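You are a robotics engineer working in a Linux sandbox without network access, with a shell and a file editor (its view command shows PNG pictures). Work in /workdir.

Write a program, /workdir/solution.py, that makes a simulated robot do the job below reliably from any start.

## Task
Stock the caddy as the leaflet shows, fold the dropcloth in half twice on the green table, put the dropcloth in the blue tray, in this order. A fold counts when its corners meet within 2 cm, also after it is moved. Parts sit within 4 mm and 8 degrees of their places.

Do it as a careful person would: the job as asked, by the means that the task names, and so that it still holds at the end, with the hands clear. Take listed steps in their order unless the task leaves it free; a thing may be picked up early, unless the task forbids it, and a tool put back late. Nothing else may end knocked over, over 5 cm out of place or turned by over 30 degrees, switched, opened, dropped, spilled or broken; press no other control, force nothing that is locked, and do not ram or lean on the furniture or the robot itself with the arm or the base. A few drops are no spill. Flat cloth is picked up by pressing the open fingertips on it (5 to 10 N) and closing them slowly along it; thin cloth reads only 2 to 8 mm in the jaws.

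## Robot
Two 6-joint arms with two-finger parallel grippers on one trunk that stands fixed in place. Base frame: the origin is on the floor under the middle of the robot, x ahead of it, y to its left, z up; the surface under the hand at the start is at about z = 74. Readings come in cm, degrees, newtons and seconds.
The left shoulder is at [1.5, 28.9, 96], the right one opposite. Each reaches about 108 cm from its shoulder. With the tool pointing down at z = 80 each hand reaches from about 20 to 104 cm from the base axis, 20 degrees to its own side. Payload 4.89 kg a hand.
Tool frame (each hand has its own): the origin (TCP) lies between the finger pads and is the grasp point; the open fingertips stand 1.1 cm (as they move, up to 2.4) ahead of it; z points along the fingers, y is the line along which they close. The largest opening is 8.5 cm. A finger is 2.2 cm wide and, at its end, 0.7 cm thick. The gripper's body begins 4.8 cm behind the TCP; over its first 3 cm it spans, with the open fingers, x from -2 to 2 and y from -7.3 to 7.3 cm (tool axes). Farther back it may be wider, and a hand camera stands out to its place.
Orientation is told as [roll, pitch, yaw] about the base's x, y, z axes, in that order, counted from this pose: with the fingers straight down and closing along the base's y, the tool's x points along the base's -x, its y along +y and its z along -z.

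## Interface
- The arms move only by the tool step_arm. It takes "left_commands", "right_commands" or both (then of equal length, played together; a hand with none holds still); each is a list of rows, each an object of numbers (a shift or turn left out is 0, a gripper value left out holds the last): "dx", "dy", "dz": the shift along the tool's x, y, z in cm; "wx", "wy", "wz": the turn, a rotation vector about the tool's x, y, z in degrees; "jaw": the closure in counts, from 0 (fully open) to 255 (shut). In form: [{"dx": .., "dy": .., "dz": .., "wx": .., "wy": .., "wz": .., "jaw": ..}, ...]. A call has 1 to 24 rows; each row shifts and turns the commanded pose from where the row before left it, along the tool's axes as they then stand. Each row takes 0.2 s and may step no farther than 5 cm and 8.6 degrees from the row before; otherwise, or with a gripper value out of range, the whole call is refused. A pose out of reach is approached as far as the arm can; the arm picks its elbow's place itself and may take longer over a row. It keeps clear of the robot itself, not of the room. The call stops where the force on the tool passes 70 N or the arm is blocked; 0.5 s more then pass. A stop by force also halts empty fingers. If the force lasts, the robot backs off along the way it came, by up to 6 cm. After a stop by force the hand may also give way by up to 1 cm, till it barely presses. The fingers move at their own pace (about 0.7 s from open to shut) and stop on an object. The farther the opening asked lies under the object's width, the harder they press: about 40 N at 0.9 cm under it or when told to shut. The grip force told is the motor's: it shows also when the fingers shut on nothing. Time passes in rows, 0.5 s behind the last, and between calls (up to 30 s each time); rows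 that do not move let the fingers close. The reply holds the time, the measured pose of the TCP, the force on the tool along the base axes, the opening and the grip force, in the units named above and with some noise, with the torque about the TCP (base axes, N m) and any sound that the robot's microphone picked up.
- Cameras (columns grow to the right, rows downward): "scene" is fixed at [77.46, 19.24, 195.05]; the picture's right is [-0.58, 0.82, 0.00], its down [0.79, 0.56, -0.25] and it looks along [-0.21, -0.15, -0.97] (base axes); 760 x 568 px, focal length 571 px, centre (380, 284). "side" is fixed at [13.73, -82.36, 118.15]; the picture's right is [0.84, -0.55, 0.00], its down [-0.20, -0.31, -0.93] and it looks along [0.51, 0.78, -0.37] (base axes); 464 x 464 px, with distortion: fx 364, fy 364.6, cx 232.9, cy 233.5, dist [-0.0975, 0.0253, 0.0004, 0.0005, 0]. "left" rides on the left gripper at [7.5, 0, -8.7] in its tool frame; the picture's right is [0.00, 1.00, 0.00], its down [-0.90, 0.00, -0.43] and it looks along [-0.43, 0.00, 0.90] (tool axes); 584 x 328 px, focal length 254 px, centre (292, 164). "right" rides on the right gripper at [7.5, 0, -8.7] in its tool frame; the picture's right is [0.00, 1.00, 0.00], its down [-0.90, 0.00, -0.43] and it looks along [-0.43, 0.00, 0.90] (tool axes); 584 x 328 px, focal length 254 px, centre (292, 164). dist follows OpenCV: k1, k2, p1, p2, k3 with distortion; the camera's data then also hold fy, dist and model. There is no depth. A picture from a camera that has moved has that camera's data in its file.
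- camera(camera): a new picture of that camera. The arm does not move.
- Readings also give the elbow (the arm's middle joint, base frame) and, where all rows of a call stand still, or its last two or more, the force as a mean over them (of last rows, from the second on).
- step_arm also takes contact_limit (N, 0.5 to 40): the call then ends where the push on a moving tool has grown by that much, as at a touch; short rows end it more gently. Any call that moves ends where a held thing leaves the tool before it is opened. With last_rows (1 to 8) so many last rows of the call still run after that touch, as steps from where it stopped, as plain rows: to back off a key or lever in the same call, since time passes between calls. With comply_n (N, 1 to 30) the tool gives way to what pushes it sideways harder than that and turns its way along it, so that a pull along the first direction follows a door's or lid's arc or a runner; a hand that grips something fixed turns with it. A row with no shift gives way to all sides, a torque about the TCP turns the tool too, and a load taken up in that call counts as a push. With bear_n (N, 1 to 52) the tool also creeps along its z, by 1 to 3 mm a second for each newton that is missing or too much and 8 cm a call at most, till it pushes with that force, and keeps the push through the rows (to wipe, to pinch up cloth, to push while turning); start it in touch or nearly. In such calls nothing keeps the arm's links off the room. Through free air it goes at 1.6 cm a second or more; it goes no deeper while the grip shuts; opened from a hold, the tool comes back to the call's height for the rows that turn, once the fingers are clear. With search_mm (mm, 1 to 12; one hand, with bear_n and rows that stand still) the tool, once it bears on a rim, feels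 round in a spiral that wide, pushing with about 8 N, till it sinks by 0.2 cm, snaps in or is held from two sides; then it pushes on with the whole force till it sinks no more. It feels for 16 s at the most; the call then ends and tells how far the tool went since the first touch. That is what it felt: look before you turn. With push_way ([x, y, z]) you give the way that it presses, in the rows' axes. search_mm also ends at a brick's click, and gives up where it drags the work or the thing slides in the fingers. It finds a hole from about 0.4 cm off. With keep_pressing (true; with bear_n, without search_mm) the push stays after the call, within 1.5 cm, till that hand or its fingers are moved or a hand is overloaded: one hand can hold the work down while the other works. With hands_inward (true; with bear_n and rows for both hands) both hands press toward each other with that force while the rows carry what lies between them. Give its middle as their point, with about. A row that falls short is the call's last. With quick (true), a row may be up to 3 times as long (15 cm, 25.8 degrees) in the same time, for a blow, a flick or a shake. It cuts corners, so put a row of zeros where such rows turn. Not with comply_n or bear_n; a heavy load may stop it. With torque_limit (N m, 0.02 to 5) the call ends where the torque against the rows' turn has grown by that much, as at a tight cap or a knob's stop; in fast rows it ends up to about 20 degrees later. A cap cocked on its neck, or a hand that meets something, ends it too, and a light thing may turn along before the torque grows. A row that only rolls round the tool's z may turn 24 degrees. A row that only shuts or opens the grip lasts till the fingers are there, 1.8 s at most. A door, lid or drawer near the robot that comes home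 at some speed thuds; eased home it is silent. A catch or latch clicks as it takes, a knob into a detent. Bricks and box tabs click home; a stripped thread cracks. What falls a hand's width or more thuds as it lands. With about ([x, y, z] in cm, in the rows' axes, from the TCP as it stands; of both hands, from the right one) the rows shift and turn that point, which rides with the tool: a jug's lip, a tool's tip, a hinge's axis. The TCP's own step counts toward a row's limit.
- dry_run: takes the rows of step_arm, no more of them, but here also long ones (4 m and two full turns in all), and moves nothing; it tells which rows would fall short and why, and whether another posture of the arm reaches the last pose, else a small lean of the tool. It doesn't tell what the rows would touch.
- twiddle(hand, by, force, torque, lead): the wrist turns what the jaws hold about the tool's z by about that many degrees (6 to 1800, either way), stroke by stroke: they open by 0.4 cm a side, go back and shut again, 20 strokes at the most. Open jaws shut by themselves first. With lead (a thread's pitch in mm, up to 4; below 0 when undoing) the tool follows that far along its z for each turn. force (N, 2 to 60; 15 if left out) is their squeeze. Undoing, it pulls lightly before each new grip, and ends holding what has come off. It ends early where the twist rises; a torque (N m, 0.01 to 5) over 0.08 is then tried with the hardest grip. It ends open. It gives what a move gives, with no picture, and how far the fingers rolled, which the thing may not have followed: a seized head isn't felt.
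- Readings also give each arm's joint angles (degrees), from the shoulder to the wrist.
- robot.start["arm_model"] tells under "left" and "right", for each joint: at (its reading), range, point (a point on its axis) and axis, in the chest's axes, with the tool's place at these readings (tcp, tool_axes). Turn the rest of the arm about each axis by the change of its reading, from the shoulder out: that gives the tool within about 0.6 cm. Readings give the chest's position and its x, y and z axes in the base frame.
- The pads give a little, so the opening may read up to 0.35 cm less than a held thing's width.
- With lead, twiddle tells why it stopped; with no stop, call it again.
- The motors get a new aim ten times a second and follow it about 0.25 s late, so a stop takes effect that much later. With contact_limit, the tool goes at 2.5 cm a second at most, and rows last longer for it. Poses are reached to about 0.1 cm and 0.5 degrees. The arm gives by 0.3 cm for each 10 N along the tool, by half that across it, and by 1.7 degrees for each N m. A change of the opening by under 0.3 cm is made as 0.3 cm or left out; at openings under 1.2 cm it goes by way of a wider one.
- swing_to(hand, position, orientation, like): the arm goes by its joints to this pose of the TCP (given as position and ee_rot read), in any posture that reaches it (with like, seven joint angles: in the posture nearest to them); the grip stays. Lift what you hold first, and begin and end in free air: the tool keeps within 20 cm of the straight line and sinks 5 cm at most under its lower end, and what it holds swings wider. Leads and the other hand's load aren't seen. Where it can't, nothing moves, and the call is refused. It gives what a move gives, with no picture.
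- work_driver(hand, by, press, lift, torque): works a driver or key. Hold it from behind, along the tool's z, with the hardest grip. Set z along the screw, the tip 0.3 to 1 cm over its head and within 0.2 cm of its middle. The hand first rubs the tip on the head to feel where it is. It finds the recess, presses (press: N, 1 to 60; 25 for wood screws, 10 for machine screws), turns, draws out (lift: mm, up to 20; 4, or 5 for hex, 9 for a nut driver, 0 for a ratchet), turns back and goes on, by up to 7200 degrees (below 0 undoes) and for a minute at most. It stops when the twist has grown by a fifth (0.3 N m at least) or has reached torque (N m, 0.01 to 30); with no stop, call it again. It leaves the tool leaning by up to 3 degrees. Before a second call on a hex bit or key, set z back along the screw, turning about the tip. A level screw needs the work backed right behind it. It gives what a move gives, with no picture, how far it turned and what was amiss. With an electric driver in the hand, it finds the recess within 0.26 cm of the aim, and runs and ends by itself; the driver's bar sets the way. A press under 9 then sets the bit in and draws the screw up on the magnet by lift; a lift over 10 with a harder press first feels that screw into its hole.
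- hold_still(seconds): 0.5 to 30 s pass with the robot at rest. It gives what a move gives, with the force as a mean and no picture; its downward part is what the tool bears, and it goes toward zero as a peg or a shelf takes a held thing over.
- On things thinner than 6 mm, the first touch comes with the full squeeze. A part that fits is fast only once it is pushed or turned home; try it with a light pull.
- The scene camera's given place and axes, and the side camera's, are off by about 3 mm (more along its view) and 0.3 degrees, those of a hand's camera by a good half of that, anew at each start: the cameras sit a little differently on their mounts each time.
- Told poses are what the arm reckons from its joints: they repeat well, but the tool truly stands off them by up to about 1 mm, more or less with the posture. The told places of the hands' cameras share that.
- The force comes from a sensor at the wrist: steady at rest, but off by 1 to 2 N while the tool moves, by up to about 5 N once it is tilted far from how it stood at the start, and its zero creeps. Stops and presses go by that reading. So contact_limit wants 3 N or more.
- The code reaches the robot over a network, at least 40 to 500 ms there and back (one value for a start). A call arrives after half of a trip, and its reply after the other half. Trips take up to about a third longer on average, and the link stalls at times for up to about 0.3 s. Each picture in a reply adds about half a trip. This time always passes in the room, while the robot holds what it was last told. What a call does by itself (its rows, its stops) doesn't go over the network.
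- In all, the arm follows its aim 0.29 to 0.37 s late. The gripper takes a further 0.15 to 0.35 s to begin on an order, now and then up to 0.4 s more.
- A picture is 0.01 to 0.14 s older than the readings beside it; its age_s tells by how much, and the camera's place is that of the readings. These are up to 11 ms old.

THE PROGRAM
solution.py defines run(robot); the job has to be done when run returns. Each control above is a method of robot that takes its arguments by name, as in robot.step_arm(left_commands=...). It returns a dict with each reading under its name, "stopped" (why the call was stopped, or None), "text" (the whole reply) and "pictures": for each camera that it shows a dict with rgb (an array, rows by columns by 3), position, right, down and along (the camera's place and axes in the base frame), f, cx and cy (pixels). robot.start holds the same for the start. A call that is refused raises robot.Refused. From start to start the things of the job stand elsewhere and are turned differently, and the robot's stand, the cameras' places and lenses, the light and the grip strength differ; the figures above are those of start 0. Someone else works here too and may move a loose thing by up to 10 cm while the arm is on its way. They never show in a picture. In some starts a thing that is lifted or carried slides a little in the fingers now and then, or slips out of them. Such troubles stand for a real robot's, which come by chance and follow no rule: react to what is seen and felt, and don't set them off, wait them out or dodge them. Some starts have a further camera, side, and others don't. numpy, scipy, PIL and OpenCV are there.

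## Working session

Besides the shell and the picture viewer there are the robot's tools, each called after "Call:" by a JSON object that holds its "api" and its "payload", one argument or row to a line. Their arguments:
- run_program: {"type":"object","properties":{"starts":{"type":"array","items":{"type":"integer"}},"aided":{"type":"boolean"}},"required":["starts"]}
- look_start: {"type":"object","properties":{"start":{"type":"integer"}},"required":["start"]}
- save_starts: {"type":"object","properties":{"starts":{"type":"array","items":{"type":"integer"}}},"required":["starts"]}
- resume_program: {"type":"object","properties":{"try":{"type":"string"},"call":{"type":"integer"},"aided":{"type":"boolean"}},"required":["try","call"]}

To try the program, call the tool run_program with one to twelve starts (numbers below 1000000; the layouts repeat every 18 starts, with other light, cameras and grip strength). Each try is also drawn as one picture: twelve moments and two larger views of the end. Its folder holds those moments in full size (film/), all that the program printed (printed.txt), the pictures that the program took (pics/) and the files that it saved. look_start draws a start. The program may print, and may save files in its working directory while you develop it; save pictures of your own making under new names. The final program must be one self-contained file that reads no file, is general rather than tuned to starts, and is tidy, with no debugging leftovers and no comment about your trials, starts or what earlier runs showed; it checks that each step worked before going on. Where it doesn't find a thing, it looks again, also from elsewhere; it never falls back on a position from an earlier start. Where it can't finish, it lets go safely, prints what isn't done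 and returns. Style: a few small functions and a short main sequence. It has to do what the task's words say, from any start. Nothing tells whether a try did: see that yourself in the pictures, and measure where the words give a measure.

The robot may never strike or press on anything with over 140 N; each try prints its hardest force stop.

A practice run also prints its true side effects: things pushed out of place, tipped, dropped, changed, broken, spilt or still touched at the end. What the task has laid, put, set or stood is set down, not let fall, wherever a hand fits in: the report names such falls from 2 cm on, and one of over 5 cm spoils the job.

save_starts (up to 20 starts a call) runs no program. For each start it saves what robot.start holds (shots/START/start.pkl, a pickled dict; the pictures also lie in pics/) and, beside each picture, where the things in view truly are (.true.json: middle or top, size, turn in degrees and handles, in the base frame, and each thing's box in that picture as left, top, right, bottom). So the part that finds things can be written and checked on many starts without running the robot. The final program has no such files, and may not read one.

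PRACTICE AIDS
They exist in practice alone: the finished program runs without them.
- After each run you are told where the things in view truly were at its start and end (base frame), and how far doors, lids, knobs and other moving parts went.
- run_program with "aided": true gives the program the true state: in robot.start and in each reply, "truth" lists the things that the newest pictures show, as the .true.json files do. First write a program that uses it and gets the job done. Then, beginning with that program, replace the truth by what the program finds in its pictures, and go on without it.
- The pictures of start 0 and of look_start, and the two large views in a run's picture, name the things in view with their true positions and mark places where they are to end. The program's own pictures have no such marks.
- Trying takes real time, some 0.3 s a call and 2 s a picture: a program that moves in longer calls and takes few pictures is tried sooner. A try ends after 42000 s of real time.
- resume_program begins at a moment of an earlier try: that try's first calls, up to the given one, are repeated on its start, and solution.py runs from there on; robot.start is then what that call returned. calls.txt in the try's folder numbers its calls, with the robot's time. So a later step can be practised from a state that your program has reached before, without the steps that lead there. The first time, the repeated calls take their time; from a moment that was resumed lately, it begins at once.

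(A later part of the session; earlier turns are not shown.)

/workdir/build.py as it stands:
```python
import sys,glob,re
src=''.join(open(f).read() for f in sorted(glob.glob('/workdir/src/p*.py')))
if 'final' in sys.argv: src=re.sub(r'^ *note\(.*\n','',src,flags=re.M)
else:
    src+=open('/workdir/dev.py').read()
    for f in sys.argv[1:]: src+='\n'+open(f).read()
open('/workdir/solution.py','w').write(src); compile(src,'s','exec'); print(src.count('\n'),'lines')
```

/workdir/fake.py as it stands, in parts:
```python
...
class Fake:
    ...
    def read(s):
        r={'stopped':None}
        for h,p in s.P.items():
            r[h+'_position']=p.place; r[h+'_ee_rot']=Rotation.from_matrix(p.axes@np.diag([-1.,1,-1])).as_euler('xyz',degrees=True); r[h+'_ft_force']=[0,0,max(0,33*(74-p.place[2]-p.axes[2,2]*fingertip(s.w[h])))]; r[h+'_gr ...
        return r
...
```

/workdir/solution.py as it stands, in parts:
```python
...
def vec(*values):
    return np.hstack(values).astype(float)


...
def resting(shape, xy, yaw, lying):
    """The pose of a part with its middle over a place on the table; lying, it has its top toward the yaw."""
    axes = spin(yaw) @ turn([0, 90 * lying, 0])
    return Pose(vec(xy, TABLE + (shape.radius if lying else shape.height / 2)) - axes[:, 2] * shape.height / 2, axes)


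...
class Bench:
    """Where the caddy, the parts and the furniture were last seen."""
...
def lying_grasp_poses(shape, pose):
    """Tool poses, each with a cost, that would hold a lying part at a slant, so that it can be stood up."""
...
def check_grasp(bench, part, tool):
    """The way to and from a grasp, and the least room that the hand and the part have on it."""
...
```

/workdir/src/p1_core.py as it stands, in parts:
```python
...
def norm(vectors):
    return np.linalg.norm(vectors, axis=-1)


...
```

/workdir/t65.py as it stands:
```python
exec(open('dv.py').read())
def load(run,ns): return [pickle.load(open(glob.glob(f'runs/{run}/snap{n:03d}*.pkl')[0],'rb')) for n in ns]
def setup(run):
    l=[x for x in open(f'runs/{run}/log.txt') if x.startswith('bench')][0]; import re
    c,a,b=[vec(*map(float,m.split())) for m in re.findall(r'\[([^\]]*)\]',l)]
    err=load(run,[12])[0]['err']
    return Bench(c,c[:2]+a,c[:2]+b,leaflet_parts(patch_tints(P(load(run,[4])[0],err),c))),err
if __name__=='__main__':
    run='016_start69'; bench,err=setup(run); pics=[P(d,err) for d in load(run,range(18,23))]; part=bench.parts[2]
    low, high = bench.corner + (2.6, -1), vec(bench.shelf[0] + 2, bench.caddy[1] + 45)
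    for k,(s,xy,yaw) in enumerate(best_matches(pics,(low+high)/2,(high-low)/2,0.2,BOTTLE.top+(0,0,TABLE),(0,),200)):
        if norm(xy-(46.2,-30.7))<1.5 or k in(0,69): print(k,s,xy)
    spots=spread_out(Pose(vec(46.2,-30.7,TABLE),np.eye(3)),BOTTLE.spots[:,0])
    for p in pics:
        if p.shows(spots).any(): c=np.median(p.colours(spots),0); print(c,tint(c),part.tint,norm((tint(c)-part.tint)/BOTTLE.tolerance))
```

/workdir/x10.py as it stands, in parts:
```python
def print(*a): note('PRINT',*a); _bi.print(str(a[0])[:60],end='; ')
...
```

Call:
{"api": "run_program", "payload": {
  "starts": [174,175,176,177,178,179,180,181,182,183,184,185],
  "aided": false
}}

```text
start 174: the program ran to its end; ended at 940 s after 612 calls; force stops 0; side effects: none; picture: runs/038_start174/film.png
truly, at the start (base frame, cm): sage sample pot middle [68.1, -45.7, 76.9], turned -83.0 degrees; brick sample pot middle [58.9, -24.9, 76.9], turned 162.0 degrees; slate sample pot middle [67.9, -58.6, 76.9], turned 162.0 degrees; trim sample pot middle [75.9, -20.6, 76.9], turned -85.0 degrees; mini roller sleeve middle [78.1, -48.9, 79.0], turned -22.0 degrees; mini roller sleeve middle [85.8, -42.2, 79.0], turned -23.0 degrees; painter tape roll middle [74.4, -32.0, 75.8], turned -138.0 degrees; wall filler bottle middle [87.1, -54.5, 79.0], turned 5.0 degrees; sanding block middle [84.2, -61.5, 77.3], turned -102.0 degrees; dropcloth middle [60.7, -3.6, 76.3], its own corners [[55.5, -0.4, 74.1], [64.1, -16.4, 75.8], [62.9, 1.3, 80.8], [59.6, 11.7, 74.1]], 19% lying open; green table top [75.5, -5.0, 74.0], turned -90.0 degrees; blue tray top [61.5, 36.6, 74.4], turned -90.0 degrees; paint caddy middle [54.0, -48.0, 77.0], turned -90.0 degrees
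truly, at the end (base frame, cm): sage sample pot middle [49.4, -38.3, 77.8], turned -84.0 degrees; brick sample pot middle [49.3, -44.8, 77.8], turned -158.0 degrees; slate sample pot middle [49.3, -51.2, 77.8], turned -159.0 degrees; trim sample pot middle [49.4, -57.6, 77.8], turned -65.0 degrees; mini roller sleeve middle [54.9, -38.1, 79.9], turned -24.0 degrees; mini roller sleeve middle [60.7, -38.1, 79.9], turned -20.0 degrees; painter tape roll middle [58.1, -47.9, 76.7], turned -175.0 degrees; wall filler bottle middle [57.9, -48.0, 79.9], turned 8.0 degrees; sanding block middle [57.8, -57.9, 78.2], turned -90.0 degrees; dropcloth middle [61.8, 37.7, 74.8], its own corners [[74.0, 29.0, 74.7], [74.0, 29.1, 74.9], [74.2, 29.2, 74.5], [73.8, 29.0, 74.6]], 26% lying open; green table top [75.5, -5.0, 74.0], turned -90.0 degrees; blue tray top [61.5, 36.6, 74.4], turned -90.0 degrees; blue tray middle [61.5, 36.6, 76.0], turned -90.0 degrees; paint caddy middle [54.0, -48.0, 77.0], turned -90.0 degrees
sample pot: stopped in row 10 (right hand): the held thing left the tool; the commanded pose is now the measured one
sample pot: a pose is out of reach
The job is done.

start 175: the program ran to its end; ended at 1040 s after 819 calls; force stops 0; side effects: none; picture: runs/038_start175/film.png
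truly, at the start (base frame, cm): sage sample pot middle [53.7, -51.2, 76.9], turned -55.0 degrees; brick sample pot middle [55.1, -35.7, 76.9], turned 90.0 degrees; slate sample pot middle [55.7, -62.3, 76.9], turned -66.0 degrees; trim sample pot middle [44.4, -24.2, 76.9], turned 35.0 degrees; mini roller sleeve middle [54.8, -44.6, 79.0], turned -90.0 degrees; mini roller sleeve middle [46.3, -65.0, 79.0], turned 6.0 degrees; painter tape roll middle [69.2, -39.9, 75.8], turned 76.0 degrees; wall filler bottle middle [70.1, -55.3, 79.0], turned 140.0 degrees; sanding block middle [62.5, -56.7, 77.3], turned -10.0 degrees; dropcloth middle [46.6, -7.5, 76.5], its own corners [[41.6, -5.0, 74.1], [50.2, -20.0, 76.9], [43.0, -5.8, 80.5], [43.9, 8.2, 74.1]], 16% lying open; green table top [60.5, -5.0, 74.0], turned -90.0 degrees; blue tray top [55.4, 34.7, 74.4], turned -87.0 degrees; paint caddy middle [39.0, -48.0, 77.0], turned -90.0 degrees; leaflet middle [85.2, -45.0, 97.3], turned -90.0 degrees
truly, at the end (base frame, cm): sage sample pot middle [34.3, -38.4, 77.8], turned -55.0 degrees; brick sample pot middle [34.3, -44.8, 77.8], turned 125.0 degrees; slate sample pot middle [34.4, -51.2, 77.8], turned -105.0 degrees; trim sample pot middle [34.2, -57.6, 77.8], turned 75.0 degrees; mini roller sleeve middle [45.7, -38.3, 79.9], turned -91.0 degrees; mini roller sleeve middle [40.0, -38.2, 79.9], turned 7.0 degrees; painter tape roll middle [43.0, -47.9, 76.7], turned 38.0 degrees; wall filler bottle middle [42.9, -48.0, 79.9], turned 140.0 degrees; sanding block middle [42.8, -58.0, 78.2], turned -90.0 degrees; dropcloth middle [55.7, 34.5, 74.8], its own corners [[68.0, 26.3, 74.7], [67.8, 26.3, 74.5], [69.7, 29.5, 74.9], [68.2, 26.2, 74.8]], 27% lying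 open; green table top [60.5, -5.0, 74.0], turned -90.0 degrees; blue tray top [55.4, 34.7, 74.4], turned -87.0 degrees; blue tray middle [55.4, 34.7, 76.0], turned -87.0 degrees; paint caddy middle [38.9, -48.0, 77.0], turned -90.0 degrees
The job is done.

start 176: the program ran to its end; ended at 649 s after 531 calls; force stops 0; side effects: none; picture: runs/038_start176/film.png
truly, at the start (base frame, cm): sage sample pot middle [64.0, -36.5, 76.9], turned -168.0 degrees; brick sample pot middle [69.7, -6.3, 76.9], turned 108.0 degrees; slate sample pot middle [68.5, -46.7, 76.9], turned -114.0 degrees; trim sample pot middle [50.6, -4.1, 77.0], turned -57.0 degrees; mini roller sleeve middle [72.7, -22.2, 79.0], turned -166.0 degrees; mini roller sleeve middle [73.1, -34.4, 79.0], turned 19.0 degrees; painter tape roll middle [81.6, -24.8, 75.8], turned 88.0 degrees; wall filler bottle middle [80.6, -37.5, 79.0], turned 49.0 degrees; sanding block middle [81.3, -48.1, 77.3], turned 130.0 degrees; dropcloth middle [56.6, 7.1, 76.5], its own corners [[51.0, 8.2, 74.1], [57.1, -4.2, 74.1], [58.3, 15.6, 80.3], [53.5, 22.3, 74.1]], 18% lying open; green table top [70.5, 10.0, 74.0], turned -90.0 degrees; blue tray top [61.6, 54.1, 74.4], turned -95.0 degrees; paint caddy middle [49.0, -33.0, 77.0], turned -90.0 degrees
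truly, at the end (base frame, cm): sage sample pot middle [44.4, -23.5, 77.8], turned -171.0 degrees; brick sample pot middle [44.4, -29.8, 77.8], turned 145.0 degrees; slate sample pot middle [44.4, -36.2, 77.8], turned -156.0 degrees; trim sample pot middle [44.3, -42.6, 77.8], turned -21.0 degrees; mini roller sleeve middle [55.8, -23.3, 79.9], turned -166.0 degrees; mini roller sleeve middle [50.0, -23.2, 79.9], turned 17.0 degrees; painter tape roll middle [52.8, -33.1, 76.7], turned 87.0 degrees; wall filler bottle middle [52.9, -33.0, 79.9], turned 48.0 degrees; sanding block middle [52.8, -43.0, 78.2], turned 90.0 degrees; dropcloth middle [61.4, 53.2, 74.7], its own corners [[72.7, 43.6, 74.7], [72.4, 43.8, 75.1], [73.0, 44.1, 74.5], [72.8, 43.5, 74.5]], 26% lying open; green table top [70.5, 10.0, 74.0], turned -90.0 degrees; blue tray top [61.6, 54.1, 74.4], turned -95.0 degrees; blue tray middle [61.6, 54.1, 76.0], turned -95.0 degrees; paint caddy middle [49.0, -33.0, 77.0], turned -90.0 degrees
The job is done.

start 177: the program ran to its end; ended at 779 s after 558 calls; force stops 0; side effects: none; picture: runs/038_start177/film.png
truly, at the start (base frame, cm): sage sample pot middle [53.5, -52.0, 76.9], turned -102.0 degrees; brick sample pot middle [43.7, -21.4, 76.9], turned 145.0 degrees; slate sample pot middle [58.2, -63.5, 76.9], turned 108.0 degrees; trim sample pot middle [52.5, -41.1, 76.9], turned -87.0 degrees; mini roller sleeve middle [61.7, -52.2, 79.0], turned 19.0 degrees; mini roller sleeve middle [69.6, -44.3, 79.0], turned 167.0 degrees; painter tape roll middle [66.5, -28.0, 75.8], turned -4.0 degrees; wall filler bottle middle [46.2, -30.7, 79.0], turned 15.0 degrees; sanding block middle [68.4, -59.4, 77.3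], turned 93.0 degrees; dropcloth middle [53.8, -5.1, 76.3], its own corners [[47.9, -2.6, 74.1], [58.5, -17.2, 76.6], [57.8, 0.0, 80.8], [51.4, 10.1, 74.1]], 18% lying open; green table top [60.5, -5.0, 74.0], turned -90.0 degrees; blue tray top [58.5, 35.7, 74.4], turned -111.0 degrees; paint caddy middle [39.0, -48.0, 77.0], turned -90.0 degrees
truly, at the end (base frame, cm): sage sample pot middle [34.5, -38.4, 77.8], turned -101.0 degrees; brick sample pot middle [34.4, -44.8, 77.8], turned -177.0 degrees; slate sample pot middle [34.4, -51.1, 77.8], turned 145.0 degrees; trim sample pot middle [34.4, -57.6, 77.8], turned -127.0 degrees; mini roller sleeve middle [40.0, -38.2, 79.9], turned 16.0 degrees; mini roller sleeve middle [45.8, -38.1, 79.9], turned 167.0 degrees; painter tape roll middle [43.0, -47.8, 76.7], turned 32.0 degrees; wall filler bottle middle [43.0, -47.9, 79.9], turned 15.0 degrees; sanding block middle [42.9, -57.9, 78.2], turned 90.0 degrees; dropcloth middle [58.3, 34.8, 74.7], its own corners [[66.6, 22.6, 74.8], [66.7, 23.1, 76.1], [66.6, 22.9, 74.5], [66.6, 22.3, 74.7]], 26% lying open; green table top [60.5, -5.0, 74.0], turned -90.0 degrees; blue tray top [58.5, 35.7, 74.4], turned -111.0 degrees; blue tray middle [58.5, 35.7, 76.0], turned -111.0 degrees; paint caddy middle [39.0, -48.0, 77.0], turned -90.0 degrees
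sample pot: the fingers did not get hold of it
The job is done.

start 178: the program ran to its end; ended at 1229 s after 993 calls; force stops 0; side effects: none; picture: runs/038_start178/film.png
truly, at the start (base frame, cm): sage sample pot middle [77.9, -35.4, 76.9], turned 81.0 degrees; brick sample pot middle [60.9, -20.0, 76.9], turned -135.0 degrees; slate sample pot middle [58.2, -53.2, 76.9], turned -73.0 degrees; trim sample pot middle [58.5, -34.0, 76.9], turned -88.0 degrees; mini roller sleeve middle [64.7, -33.6, 79.0], turned 10.0 degrees; mini roller sleeve middle [62.2, -44.2, 79.0], turned 53.0 degrees; painter tape roll middle [73.5, -19.1, 75.8], turned -45.0 degrees; wall filler bottle middle [72.3, -45.4, 79.0], turned -125.0 degrees; sanding block middle [74.5, -52.6, 77.3], turned -96.0 degrees; dropcloth middle [57.4, 9.1, 76.3], its own corners [[52.7, 13.0, 74.1], [60.1, -3.6, 75.5], [59.4, 13.4, 79.8], [61.6, 23.8, 74.1]], 18% lying open; green table top [65.5, 5.0, 74.0], turned -90.0 degrees; blue tray top [63.0, 45.2, 74.4], turned -84.0 degrees; paint caddy middle [44.0, -38.0, 77.0], turned -90.0 degrees; leaflet middle [90.2, -35.0, 97.3], turned -90.0 degrees; blue tray middle [63.0, 45.2, 76.0], turned -84.0 degrees
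truly, at the end (base frame, cm): sage sample pot middle [39.4, -28.3, 77.8], turned 81.0 degrees; brick sample pot middle [39.5, -34.8, 77.8], turned -95.0 degrees; slate sample pot middle [39.3, -41.2, 77.8], turned -113.0 degrees; trim sample pot middle [39.4, -47.6, 77.8], turned -48.0 degrees; mini roller sleeve middle [50.8, -28.2, 79.9], turned 10.0 degrees; mini roller sleeve middle [45.0, -28.2, 79.9], turned 53.0 degrees; painter tape roll middle [48.1, -37.9, 76.7], turned -82.0 degrees; wall filler bottle middle [48.0, -38.0, 79.9], turned -124.0 degrees; sanding block middle [47.9, -48.0, 78.2], turned -90.0 degrees; dropcloth middle [65.6, 12.1, 74.3], its own corners [[41.9, 31.0, 74.1], [87.3, 20.5, 74.8], [80.2, -5.4, 75.6], [40.8, -3.4, 75.0]], 84% lying open; green table top [65.5, 5.0, 74.0], turned -90.0 degrees; blue tray top [63.0, 45.2, 74.4], turned -84.0 degrees; leaflet middle [90.2, -35.0, 97.3], turned -90.0 degrees; blue tray middle [63.0, 45.2, 76.0], turned -84.0 degrees
dropcloth: the fingers did not get a clean hold of it
Not done: folding the dropcloth and putting it in the tray (it takes too long).

start 179: the program ran to its end; ended at 860 s after 632 calls; force stops 0; side effects: none; picture: runs/038_start179/film.png
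truly, at the start (base frame, cm): sage sample pot middle [62.3, -37.1, 76.9], turned -108.0 degrees; brick sample pot middle [59.0, -16.2, 76.9], turned 1.0 degrees; slate sample pot middle [58.0, -47.0, 76.9], turned -56.0 degrees; trim sample pot middle [63.5, -6.4, 76.9], turned -137.0 degrees; mini roller sleeve middle [47.5, -8.3, 79.0], turned -155.0 degrees; mini roller sleeve middle [65.8, -29.8, 79.0], turned 153.0 degrees; painter tape roll middle [75.7, -23.6, 75.8], turned 97.0 degrees; wall filler bottle middle [75.5, -37.7, 79.0], turned 92.0 degrees; sanding block middle [68.0, -46.2, 77.3], turned -106.0 degrees; dropcloth middle [56.8, 5.4, 76.2], its own corners [[51.3, 7.4, 74.1], [59.5, -6.2, 75.8], [61.0, 9.8, 81.5], [53.0, 20.1, 74.1]], 17% lying open; green table top [65.5, 10.0, 74.0], turned -90.0 degrees; blue tray top [65.5, 53.4, 74.4], turned -88.0 degrees; paint caddy middle [44.0, -33.0, 77.0], turned -90.0 degrees; leaflet middle [90.2, -30.0, 97.3], turned -90.0 degrees
truly, at the end (base frame, cm): sage sample pot middle [39.4, -23.4, 77.8], turned -108.0 degrees; brick sample pot middle [39.3, -29.9, 77.8], turned 41.0 degrees; slate sample pot middle [39.4, -36.2, 77.8], turned -20.0 degrees; trim sample pot middle [82.3, -35.2, 76.2], turned -174.0 degrees; mini roller sleeve middle [50.7, -23.1, 79.9], turned -157.0 degrees; mini roller sleeve middle [44.9, -23.2, 79.9], turned 162.0 degrees; painter tape roll middle [48.0, -32.9, 76.7], turned 66.0 degrees; wall filler bottle middle [48.0, -33.0, 79.9], turned 93.0 degrees; sanding block middle [47.8, -43.0, 78.2], turned -90.0 degrees; dropcloth middle [56.8, 5.4, 76.2], its own corners [[51.3, 7.4, 74.1], [59.6, -6.3, 75.9], [61.0, 9.8, 81.5], [53.0, 20.1, 74.1]], 17% lying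 open; green table top [65.5, 10.0, 74.0], turned -90.0 degrees; blue tray top [65.5, 53.4, 74.4], turned -88.0 degrees; leaflet middle [90.2, -30.0, 97.3], turned -90.0 degrees; paint caddy middle [44.0, -33.0, 77.0], turned -90.0 degrees; blue tray middle [65.5, 53.4, 76.0], turned -88.0 degrees
sample pot: stopped in row 9 (right hand): the held thing left the tool; the commanded pose is now the measured one
sample pot: there is no room to take hold of it
sample pot: there is no room to take hold of it
sample pot: there is no room to take hold of it
sample pot: there is no room to take hold of it
sample pot: there is no room to take hold of it
sample pot: there is no room to take hold of it
sample pot: there is no room to take hold of it
sample pot: there is no room to take hold of it
sample pot: there is no room to take hold of it
sample pot: there is no room to take hold of it
sample pot: there is no room to take hold of it
Not done: stocking the caddy; folding the dropcloth and putting it in the tray (not in the caddy: sample pot).

start 180: the program ran to its end; ended at 1204 s after 997 calls; force stops 0; side effects: none; picture: runs/038_start180/film.png
truly, at the start (base frame, cm): sage sample pot middle [59.9, -31.9, 76.9], turned -70.0 degrees; brick sample pot middle [48.3, -10.2, 76.9], turned 37.0 degrees; slate sample pot middle [58.0, -43.5, 76.9], turned -97.0 degrees; trim sample pot middle [60.4, -16.9, 76.9], turned -137.0 degrees; mini roller sleeve middle [73.2, -24.8, 79.0], turned -162.0 degrees; mini roller sleeve middle [66.7, -29.7, 79.0], turned 116.0 degrees; painter tape roll middle [73.8, -6.6, 75.8], turned 66.0 degrees; wall filler bottle middle [74.0, -31.1, 79.0], turned -97.0 degrees; sanding block middle [69.6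, -43.8, 77.3], turned -82.0 degrees; dropcloth middle [63.3, 17.7, 76.4], its own corners [[59.6, 22.5, 74.1], [62.1, 4.3, 76.0], [65.2, 19.8, 81.4], [68.7, 32.1, 74.1]], 18% lying open; blue tray top [59.7, 51.0, 74.4], turned -71.0 degrees; paint caddy middle [44.0, -28.0, 77.0], turned -90.0 degrees; leaflet middle [90.2, -25.0, 97.3], turned -90.0 degrees
truly, at the end (base frame, cm): sage sample pot middle [39.5, -18.4, 77.8], turned -70.0 degrees; brick sample pot middle [39.3, -24.8, 77.8], turned 134.0 degrees; slate sample pot middle [39.4, -31.2, 77.8], turned -136.0 degrees; trim sample pot middle [39.5, -37.6, 77.8], turned -177.0 degrees; mini roller sleeve middle [50.8, -18.2, 79.9], turned -163.0 degrees; mini roller sleeve middle [45.0, -18.2, 79.9], turned 117.0 degrees; painter tape roll middle [48.1, -27.9, 76.7], turned 30.0 degrees; wall filler bottle middle [47.9, -28.0, 79.9], turned -66.0 degrees; sanding block middle [47.9, -38.0, 78.2], turned -90.0 degrees; dropcloth middle [75.3, 23.7, 75.0], its own corners [[84.7, 33.9, 74.4], [82.1, 32.3, 74.1], [63.2, 16.6, 74.4], [68.9, 12.5, 74.3]], 27% lying open; green table top [65.5, 15.0, 74.0], turned -90.0 degrees; blue tray top [59.7, 51.0, 74.4], turned -71.0 degrees; blue tray middle [59.7, 51.0, 76.0], turned -71.0 degrees
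sample pot: the fingers did not get hold of it
dropcloth: there is no room to handle it
dropcloth: there is no room to handle it
dropcloth: the fingers did not get a clean hold of it
Not done: folding the dropcloth and putting it in the tray (it takes too long).

start 181: the program ran to its end; ended at 921 s after 810 calls; force stops 0; side effects: none; picture: runs/038_start181/film.png
truly, at the start (base frame, cm): sage sample pot middle [69.3, -24.1, 76.9], turned -86.0 degrees; brick sample pot middle [68.1, -12.9, 76.9], turned -115.0 degrees; slate sample pot middle [62.1, -40.6, 76.9], turned 175.0 degrees; trim sample pot middle [54.9, 2.7, 76.9], turned 17.0 degrees; mini roller sleeve middle [75.9, -20.7, 79.0], turned 54.0 degrees; mini roller sleeve middle [82.8, -26.9, 79.0], turned 124.0 degrees; painter tape roll middle [79.8, -11.1, 75.8], turned 84.0 degrees; wall filler bottle middle [68.6, -35.5, 79.0], turned 122.0 degrees; sanding block middle [83.3, -37.1, 77.3], turned -59.0 degrees; dropcloth middle [62.2, 21.7, 76.6], its own corners [[56.7, 23.7, 74.1], [67.2, 9.9, 77.1], [59.5, 19.9, 81.2], [57.9, 36.1, 74.1]], 17% lying open; green table top [75.5, 20.0, 74.0], turned -90.0 degrees; blue tray top [74.7, 66.8, 74.4], turned -86.0 degrees; paint caddy middle [54.0, -23.0, 77.0], turned -90.0 degrees; leaflet middle [100.2, -20.0, 97.3], turned -90.0 degrees
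truly, at the end (base frame, cm): sage sample pot middle [49.4, -13.4, 77.8], turned -86.0 degrees; brick sample pot middle [49.4, -19.8, 77.8], turned -76.0 degrees; slate sample pot middle [49.4, -26.2, 77.8], turned -146.0 degrees; trim sample pot middle [49.5, -32.5, 77.8], turned 57.0 degrees; mini roller sleeve middle [60.7, -13.2, 79.9], turned 54.0 degrees; mini roller sleeve middle [55.0, -13.3, 79.9], turned 124.0 degrees; painter tape roll middle [58.1, -23.2, 76.7], turned 85.0 degrees; wall filler bottle middle [57.9, -23.0, 79.9], turned 122.0 degrees; sanding block middle [57.8, -33.0, 78.2], turned -90.0 degrees; dropcloth middle [74.6, 67.0, 74.8], its own corners [[87.7, 60.4, 75.2], [87.4, 58.8, 74.8], [87.3, 59.1, 74.7], [87.1, 59.4, 74.5]], 26% lying open; green table top [75.5, 20.0, 74.0], turned -90.0 degrees; blue tray top [74.7, 66.8, 74.4], turned -86.0 degrees; blue tray middle [74.7, 66.8, 76.0], turned -86.0 degrees; paint caddy middle [54.0, -23.0, 77.0], turned -90.0 degrees
The job is done.

start 182: the program ran to its end; ended at 1163 s after 933 calls; force stops 2, the hardest at 82 N; side effects: none; picture: runs/038_start182/film.png
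truly, at the start (base frame, cm): sage sample pot middle [47.9, -30.3, 76.9], turned -136.0 degrees; brick sample pot middle [49.2, -11.1, 76.9], turned 178.0 degrees; slate sample pot middle [50.1, -38.1, 76.9], turned 96.0 degrees; trim sample pot middle [47.9, -18.2, 76.9], turned -13.0 degrees; mini roller sleeve middle [58.2, -12.5, 79.0], turned -138.0 degrees; mini roller sleeve middle [44.1, 4.2, 79.0], turned 161.0 degrees; painter tape roll middle [63.4, 0.7, 75.8], turned 41.0 degrees; wall filler bottle middle [64.7, -21.7, 79.0], turned -90.0 degrees; sanding block middle [65.2, -38.6, 77.3], turned 66.0 degrees; dropcloth middle [41.0, 19.3, 76.4], its own corners [[37.4, 23.8, 74.1], [37.7, 7.0, 76.5], [43.6, 22.1, 81.9], [46.9, 33.7, 74.1]], 17% lying open; green table top [55.5, 20.0, 74.0], turned -90.0 degrees; blue tray top [51.0, 58.6, 74.4], turned -110.0 degrees; leaflet middle [79.4, -19.5, 97.3], turned -90.0 degrees; paint caddy middle [34.0, -23.0, 77.0], turned -90.0 degrees
truly, at the end (base frame, cm): sage sample pot middle [29.3, -13.4, 77.8], turned -135.0 degrees; brick sample pot middle [29.3, -19.8, 77.8], turned -172.0 degrees; slate sample pot middle [29.5, -26.2, 77.8], turned 57.0 degrees; trim sample pot middle [29.4, -32.6, 77.8], turned -47.0 degrees; mini roller sleeve middle [40.7, -13.2, 79.9], turned -138.0 degrees; mini roller sleeve middle [34.9, -13.2, 79.9], turned 164.0 degrees; painter tape roll middle [37.9, -22.9, 76.7], turned 78.0 degrees; wall filler bottle middle [37.9, -23.0, 79.9], turned -89.0 degrees; sanding block middle [37.8, -32.9, 78.2], turned 90.0 degrees; dropcloth middle [56.1, 14.7, 75.0], its own corners [[60.9, -7.0, 74.3], [62.9, 30.0, 74.4], [40.8, 30.4, 74.1], [46.1, -6.8, 74.1]], 51%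 lying open; green table top [55.5, 20.0, 74.0], turned -90.0 degrees; blue tray top [51.0, 58.6, 74.4], turned -110.0 degrees; leaflet middle [79.9, -19.4, 97.3], turned -91.0 degrees; blue tray middle [51.0, 58.6, 76.0], turned -110.0 degrees; paint caddy middle [34.0, -23.0, 77.0], turned -90.0 degrees
dropcloth: the fingers did not get a clean hold of it
dropcloth: the fingers did not get a clean hold of it
Not done: folding the dropcloth and putting it in the tray (it takes too long).

start 183: the program ran to its end; ended at 1047 s after 889 calls; force stops 0; side effects: none; picture: runs/038_start183/film.png
truly, at the start (base frame, cm): sage sample pot middle [43.9, -10.1, 76.9], turned -172.0 degrees; brick sample pot middle [51.7, -8.0, 76.9], turned 162.0 degrees; slate sample pot middle [51.2, -50.6, 76.9], turned -97.0 degrees; trim sample pot middle [55.5, -19.9, 76.9], turned -89.0 degrees; mini roller sleeve middle [67.9, -4.2, 79.0], turned 74.0 degrees; mini roller sleeve middle [63.5, -38.8, 79.0], turned 173.0 degrees; painter tape roll middle [66.4, -25.4, 75.8], turned 130.0 degrees; wall filler bottle middle [51.9, -42.7, 79.0], turned 169.0 degrees; sanding block middle [61.1, -45.8, 77.3], turned 67.0 degrees; dropcloth middle [45.1, 10.8, 76.8], its own corners [[39.8, 13.1, 74.1], [50.9, -0.1, 77.1], [41.6, 10.2, 80.8], [40.6, 24.3, 74.1]], 15% lying open; green table top [60.5, 10.0, 74.0], turned -90.0 degrees; blue tray top [57.8, 43.5, 74.4], turned -95.0 degrees; paint caddy middle [39.0, -33.0, 77.0], turned -90.0 degrees; leaflet middle [85.2, -30.0, 97.3], turned -90.0 degrees
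truly, at the end (base frame, cm): sage sample pot middle [34.3, -23.4, 77.8], turned -171.0 degrees; brick sample pot middle [34.3, -29.9, 77.8], turned -163.0 degrees; slate sample pot middle [34.4, -36.2, 77.8], turned -137.0 degrees; trim sample pot middle [34.4, -42.6, 77.8], turned -129.0 degrees; mini roller sleeve middle [45.7, -23.2, 79.9], turned 72.0 degrees; mini roller sleeve middle [39.9, -23.2, 79.9], turned 173.0 degrees; painter tape roll middle [43.0, -32.9, 76.7], turned 97.0 degrees; wall filler bottle middle [42.9, -33.1, 79.9], turned 170.0 degrees; sanding block middle [42.8, -43.0, 78.2], turned 90.0 degrees; dropcloth middle [57.8, 42.7, 74.7], its own corners [[69.2, 33.7, 74.5], [69.1, 33.0, 74.7], [69.0, 33.0, 74.8], [68.6, 33.1, 75.4]], 26% lying open; green table top [60.5, 10.0, 74.0], turned -90.0 degrees; blue tray top [57.8, 43.5, 74.4], turned -95.0 degrees; blue tray middle [57.8, 43.5, 76.0], turned -95.0 degrees; paint caddy middle [39.0, -33.0, 77.0], turned -90.0 degrees
tape roll: stopped in row 10 (right hand): the held thing left the tool; the commanded pose is now the measured one
dropcloth: there is no room to handle it
dropcloth: there is no room to handle it
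dropcloth: there is no room to handle it
dropcloth: there is no room to handle it
The job is done.

start 184: the program ran to its end; ended at 1023 s after 693 calls; force stops 0; side effects: none; picture: runs/038_start184/film.png
truly, at the start (base frame, cm): sage sample pot middle [55.9, -41.2, 76.9], turned 38.0 degrees; brick sample pot middle [55.1, -27.1, 76.9], turned -128.0 degrees; slate sample pot middle [45.4, -47.2, 76.9], turned -136.0 degrees; trim sample pot middle [50.7, -0.5, 77.0], turned 97.0 degrees; mini roller sleeve middle [53.3, -18.8, 79.0], turned 82.0 degrees; mini roller sleeve middle [65.1, -37.8, 79.0], turned 99.0 degrees; painter tape roll middle [69.2, -6.0, 75.8], turned 137.0 degrees; wall filler bottle middle [71.3, -24.0, 79.0], turned -5.0 degrees; sanding block middle [72.5, -36.1, 77.3], turned -26.0 degrees; dropcloth middle [54.5, 12.5, 76.6], its own corners [[50.1, 16.3, 74.1], [51.8, 0.8, 74.0], [51.4, 13.8, 81.2], [55.1, 27.3, 74.1]], 15% lying open; green table top [60.5, 15.0, 74.0], turned -90.0 degrees; blue tray top [52.3, 53.8, 74.4], turned -92.0 degrees; leaflet middle [85.6, -24.9, 97.3], turned -90.0 degrees; paint caddy middle [39.0, -28.0, 77.0], turned -90.0 degrees
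truly, at the end (base frame, cm): sage sample pot middle [34.3, -18.4, 77.8], turned 37.0 degrees; brick sample pot middle [34.4, -24.8, 77.8], turned -89.0 degrees; slate sample pot middle [34.4, -31.2, 77.8], turned -95.0 degrees; trim sample pot middle [34.5, -37.7, 77.8], turned 135.0 degrees; mini roller sleeve middle [45.8, -18.2, 79.9], turned 82.0 degrees; mini roller sleeve middle [53.9, -13.2, 75.8], turned 67.0 degrees; painter tape roll middle [42.9, -27.9, 76.7], turned 176.0 degrees; wall filler bottle middle [42.9, -28.1, 79.9], turned -5.0 degrees; sanding block middle [42.9, -38.0, 78.2], turned -90.0 degrees; dropcloth middle [54.6, 12.5, 76.6], its own corners [[50.1, 16.3, 74.1], [51.8, 0.8, 74.1], [51.4, 13.9, 81.2], [55.1, 27.3, 74.1]], 15% lying open; green table top [60.5, 15.0, 74.0], turned -90.0 degrees; blue tray top [52.3, 53.8, 74.4], turned -92.0 degrees; leaflet middle [85.6, -24.9, 97.3], turned -90.0 degrees; blue tray middle [52.3, 53.8, 76.0], turned -92.0 degrees; paint caddy middle [39.0, -28.0, 77.0], turned -90.0 degrees
sanding block: stopped in row 11 (right hand): the held thing left the tool; the commanded pose is now the measured one
sample pot: the fingers did not get hold of it
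roller sleeve: there is no room to take hold of it
roller sleeve: there is no room to take hold of it
roller sleeve: there is no room to take hold of it
roller sleeve: there is no room to take hold of it
roller sleeve: there is no room to take hold of it
roller sleeve: there is no room to take hold of it
Not done: stocking the caddy; folding the dropcloth and putting it in the tray (not in the caddy: roller sleeve).

start 185: the program ran to its end; ended at 847 s after 547 calls; force stops 0; side effects: none; picture: runs/038_start185/film.png
truly, at the start (base frame, cm): sage sample pot middle [54.3, -43.7, 76.9], turned -60.0 degrees; brick sample pot middle [49.9, -19.4, 76.9], turned -24.0 degrees; slate sample pot middle [54.1, -52.4, 76.9], turned -120.0 degrees; trim sample pot middle [54.1, -32.0, 76.9], turned -66.0 degrees; mini roller sleeve middle [61.5, -49.2, 79.0], turned -62.0 degrees; mini roller sleeve middle [71.8, -45.0, 79.0], turned -177.0 degrees; painter tape roll middle [65.8, -6.6, 75.8], turned 95.0 degrees; wall filler bottle middle [63.8, -35.5, 79.0], turned -98.0 degrees; sanding block middle [63.4, -54.8, 77.3], turned -92.0 degrees; dropcloth middle [51.5, 9.8, 76.6], its own corners [[45.7, 11.3, 74.1], [58.4, -1.3, 76.8], [50.4, 14.7, 81.8], [47.2, 24.0, 74.1]], 17% lying open; green table top [60.5, 5.0, 74.0], turned -90.0 degrees; blue tray top [48.2, 49.1, 74.4], turned -101.0 degrees; leaflet middle [85.2, -35.0, 97.3], turned -90.0 degrees; paint caddy middle [39.0, -38.0, 77.0], turned -90.0 degrees
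truly, at the end (base frame, cm): sage sample pot middle [34.4, -28.4, 77.8], turned -60.0 degrees; brick sample pot middle [34.4, -34.8, 77.8], turned 12.0 degrees; slate sample pot middle [34.3, -41.2, 77.8], turned -159.0 degrees; trim sample pot middle [34.3, -47.6, 77.8], turned -105.0 degrees; mini roller sleeve middle [40.0, -28.1, 79.9], turned -62.0 degrees; mini roller sleeve middle [45.7, -28.2, 79.9], turned -176.0 degrees; painter tape roll middle [42.9, -37.9, 76.7], turned 132.0 degrees; wall filler bottle middle [42.9, -38.0, 79.9], turned -98.0 degrees; sanding block middle [42.7, -48.0, 78.2], turned -90.0 degrees; dropcloth middle [48.4, 48.8, 75.0], its own corners [[58.8, 38.3, 74.6], [59.4, 39.9, 75.6], [59.1, 38.4, 74.5], [56.7, 38.3, 74.9]], 25% lying open; green table top [60.5, 5.0, 74.0], turned -90.0 degrees; blue tray top [48.2, 49.1, 74.4], turned -101.0 degrees; blue tray middle [48.2, 49.1, 76.0], turned -101.0 degrees; paint caddy middle [39.0, -38.0, 77.0], turned -90.0 degrees
The job is done.
```

```bash
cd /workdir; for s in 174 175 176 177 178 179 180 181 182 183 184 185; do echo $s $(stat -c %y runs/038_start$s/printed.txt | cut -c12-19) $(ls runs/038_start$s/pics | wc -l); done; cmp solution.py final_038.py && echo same
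```

```text
174 14:32:06 176
175 15:09:09 194
176 14:07:02 148
177 14:22:08 154
178 15:50:59 212
179 13:49:47 256
180 15:43:33 230
181 15:01:40 186
182 15:44:18 188
183 14:53:06 280
184 13:57:27 232
185 14:26:41 160
same
```

```bash
cd /workdir && sed -i 's/^PATIENCE_HOURS = .*/PATIENCE_HOURS = 9/' src/p1_core.py && python3 build.py final && python3 lint.py && diff final_038.py solution.py; python3 - <<'E'
import numpy as np
C={174:[[74.0,29.0,74.7],[74.0,29.1,74.9],[74.2,29.2,74.5],[73.8,29.0,74.6]],
175:[[68.0,26.3,74.7],[67.8,26.3,74.5],[69.7,29.5,74.9],[68.2,26.2,74.8]],
176:[[72.7,43.6,74.7],[72.4,43.8,75.1],[73.0,44.1,74.5],[72.8,43.5,74.5]],
177:[[66.6,22.6,74.8],[66.7,23.1,76.1],[66.6,22.9,74.5],[66.6,22.3,74.7]],
181:[[87.7,60.4,75.2],[87.4,58.8,74.8],[87.3,59.1,74.7],[87.1,59.4,74.5]],
183:[[69.2,33.7,74.5],[69.1,33.0,74.7],[69.0,33.0,74.8],[68.6,33.1,75.4]],
185:[[58.8,38.3,74.6],[59.4,39.9,75.6],[59.1,38.4,74.5],[56.7,38.3,74.9]]}
for k,c in C.items():
    c=np.array(c); print(k, round(np.linalg.norm(c[:,None]-c,axis=2).max(),2))
E
grep -n -i "force\|7[0-9] N\|8[0-9] N" runs/038_start182/calls.txt | head -5 | cut -c1-250; grep -n "open(\|\.pkl\|truth\|note(" solution.py | head
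```

```text
1797 lines
undefined set()
unused {'_', '__init__'}
long 0 []
blank3 0
19c19
< PATIENCE_HOURS = 2.7
---
> PATIENCE_HOURS = 9
174 0.46
175 3.74
176 0.9
177 1.62
181 1.68
183 1.24
185 3.22
```

View /workdir/runs/038_start184/film.png

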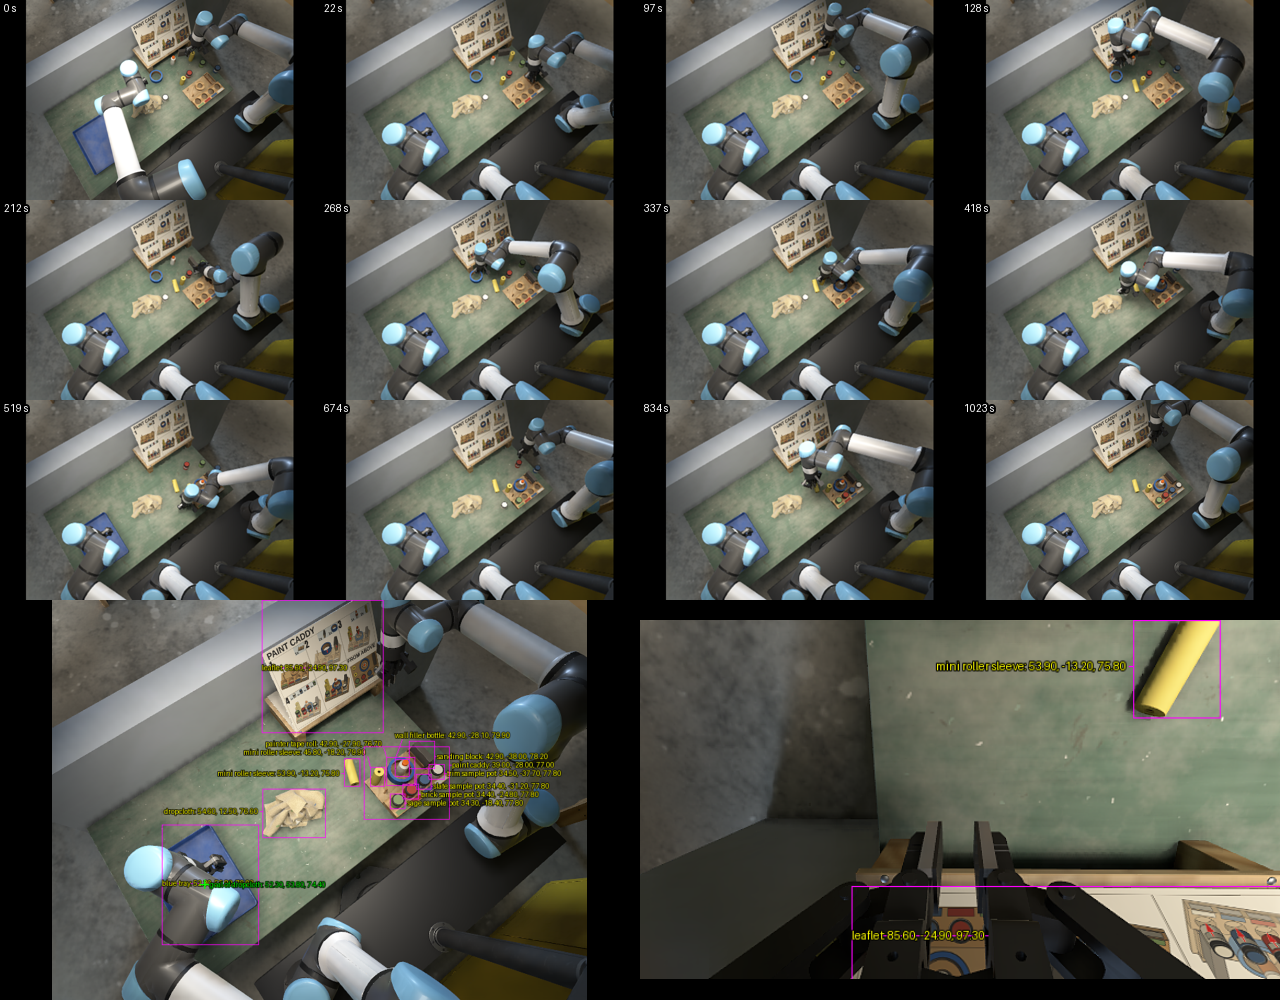

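View /workdir/runs/038_start179/film.png

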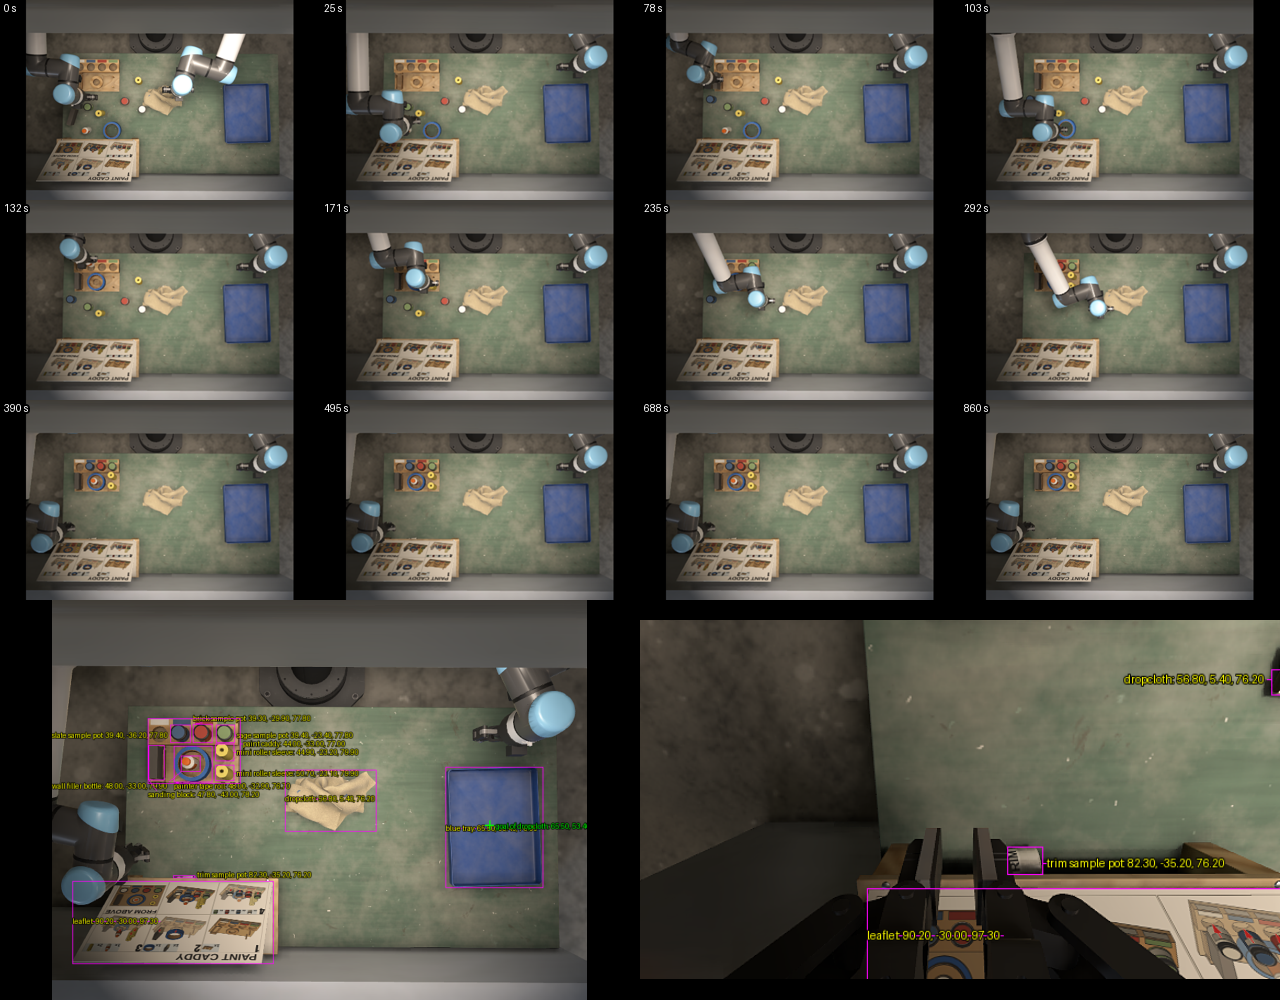

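```bash
cd /workdir && cp solution.py final_safe.py && sed -n 158,184p src/p4*.py && sed -n 43,53p src/p4*.py && sed -n 268,282p src/p4*.py && sed -n 329,349p src/p4*.py && cat > t88.py <<'E'
exec(open('t65.py').read().split("if __name__")[0])
note=lambda *a:None
b0,err=setup('037_start165')
def case(caddy,k,xy,yaw):
    c=vec(*caddy,0); b=Bench(c,c[:2]+(-13.4,-19.9),c[:2]+(35.7,3),b0.parts)
    for p in b.parts: p.seated=True; p.pose=None
    p=b.parts[k]; p.seated=False; p.pose=resting(p.shape,vec(*xy),yaw,True)
    r=sorted([(round(check_grasp(b,p,t)[0],2),round(cost,2),np.round(t.axes[:,2],2).tolist()) for cost,t in lying_grasp_poses(p.shape,p.pose)],reverse=True)
    print(p.name,yaw,len(r),r[:3],flush=True)
for yaw in (-10,10,170,190): case((39,-28),4,(53.9,-13.2),yaw)
for yaw in (90,-90): case((44,-33),8,(82.3,-35.2),yaw)
E
timeout 40 python3 t88.py 2>&1 | tail -8 | cut -c1-220
```

```text
def lying_grasp_poses(shape, pose):
    """Tool poses, each with a cost, that would hold a lying part at a slant, so that it can be stood up."""
    for side, slant, share in product((1, -1), (45, 55, 35, 25), (0.55, 0.65, 0.4)):
        yaw = heading(side * pose.axes[:, 2])
        axes = tool_axes(yaw, side * slant)
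        pad = pose.place + pose.axes[:, 2] * shape.height * share + (0, 0, 0.4)
        cost = abs(yaw) / 400 + abs(slant - 45) / 50 + abs(share - 0.55)
        yield cost, Pose(pad - axes[:, 2] * (fingertip(shape.width) - 1), axes)


def grasp_poses(shape, pose, lean):
    """Tool poses that would hold a standing part, each with a cost for being awkward or off the wanted lean."""
    yaws, offsets, rolls = range(-120, 121, 15), (0,), (0,)
    if shape is BLOCK:
        yaws = [wrap(heading(pose.axes[:, 0]) + flip) for flip in (0, 180)]
        offsets, rolls = (0, -1.5, 1.5, -3, 3, -3.8, 3.8), (0, -7, 7)
    sides = (-4.38, 4.38) if shape is TAPE else (0,)
    pitches = (0, -15, 15, -30, 30, -45, 45, -60, 60)
    for yaw, pitch, roll, offset, side, share in product(yaws, pitches, rolls, offsets, sides, (1, 0.7)):
        axes = tool_axes(yaw, pitch, roll)
        pad = pose.place + placed(vec(offset, side, shape.height - shape.depth * share + 1), (0, 0), yaw)
        cost = (abs(yaw) / 400 + abs(offset) / 15 + abs(pitch - lean) / 50
                + 0.5 * bool(pitch - lean or roll) + 0.7 * (1 - share))
        yield cost, Pose(pad - axes[:, 2] * (fingertip(shape.width) - 1), axes)

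        return Pose(placed(vec(*xy, z), self.caddy[:2], self.caddy[2]), spin(self.caddy[2]))

    def caddy_solids(self):
        blocks = [((0, 0), (9.2, 13), 0, CADDY_FLOOR), ((-5.4, 0), (3.8, 13), 0, CADDY_TOP),
                  (SLOT, (5.2, 1.9), 0, CADDY_TOP), *((peg, (0, 0), 0.35, TABLE + 6) for peg in PEGS)]
        return [Solid(self.in_caddy(xy, 0).place[:2], self.caddy[2], vec(*half), radius, TABLE, top)
                for xy, half, radius, top in blocks]

    def stocked_caddy(self):
        return Solid(self.caddy[:2], self.caddy[2], vec(9.2, 13), 0, TABLE, CADDY_FLOOR + 10)



def plan_release(arms, bench, part, spot, turns):
    """Of the part's possible turns at a spot, the one that leaves the hand most room; None if there is none."""
    hand, solids, rated = hand_points(part.shape.width + 0.8), bench.solids(part), []
    for angle in turns:
        tool = carrying(part.held, Pose(spot.place, spot.axes @ spin(angle)))
        room = min(gap(spread_out(tool, hand), solids).min(), forearm_room(RIGHT, tool, solids))
        if room > 0.05:
            rated.append((min(room, 0.7) - abs(wrap(heading(tool.axes[:, 1]) - 90)) / 100, angle, tool))
    for _, angle, tool in sorted(rated, key=lambda entry: -entry[0])[:12]:
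        if arms.reaches({RIGHT: [shifted(tool, (0, 0, CARRY - spot.place[2])), tool]}):
            return angle
    return None


def set_aside(arms, bench, part, *keep_free):
    """Stand the held part on the roomiest free spot of the table."""
    spots = level_grid(bench.caddy[:2] + (13, 12), (14, 18), TABLE + 2, 2).reshape(-1, 3)
    shelf = Solid(bench.shelf + (7, 0), 0, vec(10, 24), 0, TABLE, SHELF_TOP)
    cloth_side = Solid(bench.caddy[:2] + (0, 56), 0, vec(60, 30), 0, TABLE, SHELF_TOP)
    room = gap(spots, bench.caddy_solids()[1:] + bench.part_solids(part) + [shelf, cloth_side, *keep_free]
               + [bench.caddy_solids()[0]._replace(top=SHELF_TOP)])
    for index in np.argsort(-room)[:40]:
        spot = Pose(vec(spots[index, :2], TABLE), np.eye(3))
        angle = plan_release(arms, bench, part, spot, (0, 180) if part.shape is BLOCK else range(0, 360, 15))
        if angle is not None:
            down = carrying(part.held, Pose(spot.place, spin(angle)))
            above = shifted(down, (0, 0, CARRY - TABLE))
            arms.move(RIGHT, at_height(arms.aim[RIGHT], max(arms.aim[RIGHT].place[2], above.place[2])), above, above,
                      shifted(down, (0, 0, 2.5)), step=3)
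            arms.feel(RIGHT, shifted(down, (0, 0, -0.3)), limit=4, step=0.3)
            part.pose = Pose(spot.place, spin(angle))
            return let_go(arms, part)
    raise Unfinished(f"there is no room to put the {part.name} down")

roller sleeve -10 24 [(np.float64(0.41), np.float64(0.98), [-0.42, 0.07, -0.91]), (np.float64(0.41), np.float64(0.92), [-0.42, 0.07, -0.91]), (np.float64(0.41), np.float64(0.82), [-0.42, 0.07, -0.91])]
roller sleeve 10 24 [(np.float64(0.41), np.float64(0.98), [-0.42, -0.07, -0.91]), (np.float64(0.41), np.float64(0.92), [-0.42, -0.07, -0.91]), (np.float64(0.41), np.float64(0.82), [-0.42, -0.07, -0.91])]
roller sleeve 170 24 [(np.float64(0.36), np.float64(0.98), [0.42, -0.07, -0.91]), (np.float64(0.36), np.float64(0.57), [0.42, -0.07, -0.91]), (np.float64(-0.6), np.float64(0.82), [0.42, -0.07, -0.91])]
roller sleeve 190 24 [(np.float64(-0.04), np.float64(0.98), [0.42, 0.07, -0.91]), (np.float64(-0.07), np.float64(0.43), [0.42, 0.07, -0.91]), (np.float64(-0.36), np.float64(0.58), [0.42, 0.07, -0.91])]
sample pot 90 24 [(np.float64(-4.84), np.float64(0.58), [-0.0, -0.82, -0.57]), (np.float64(-4.84), np.float64(0.52), [-0.0, -0.82, -0.57]), (np.float64(-4.84), np.float64(0.43), [-0.0, -0.82, -0.57])]
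sample pot -90 24 [(np.float64(-4.84), np.float64(0.58), [-0.0, 0.82, -0.57]), (np.float64(-4.84), np.float64(0.52), [-0.0, 0.82, -0.57]), (np.float64(-4.84), np.float64(0.43), [-0.0, 0.82, -0.57])]
```

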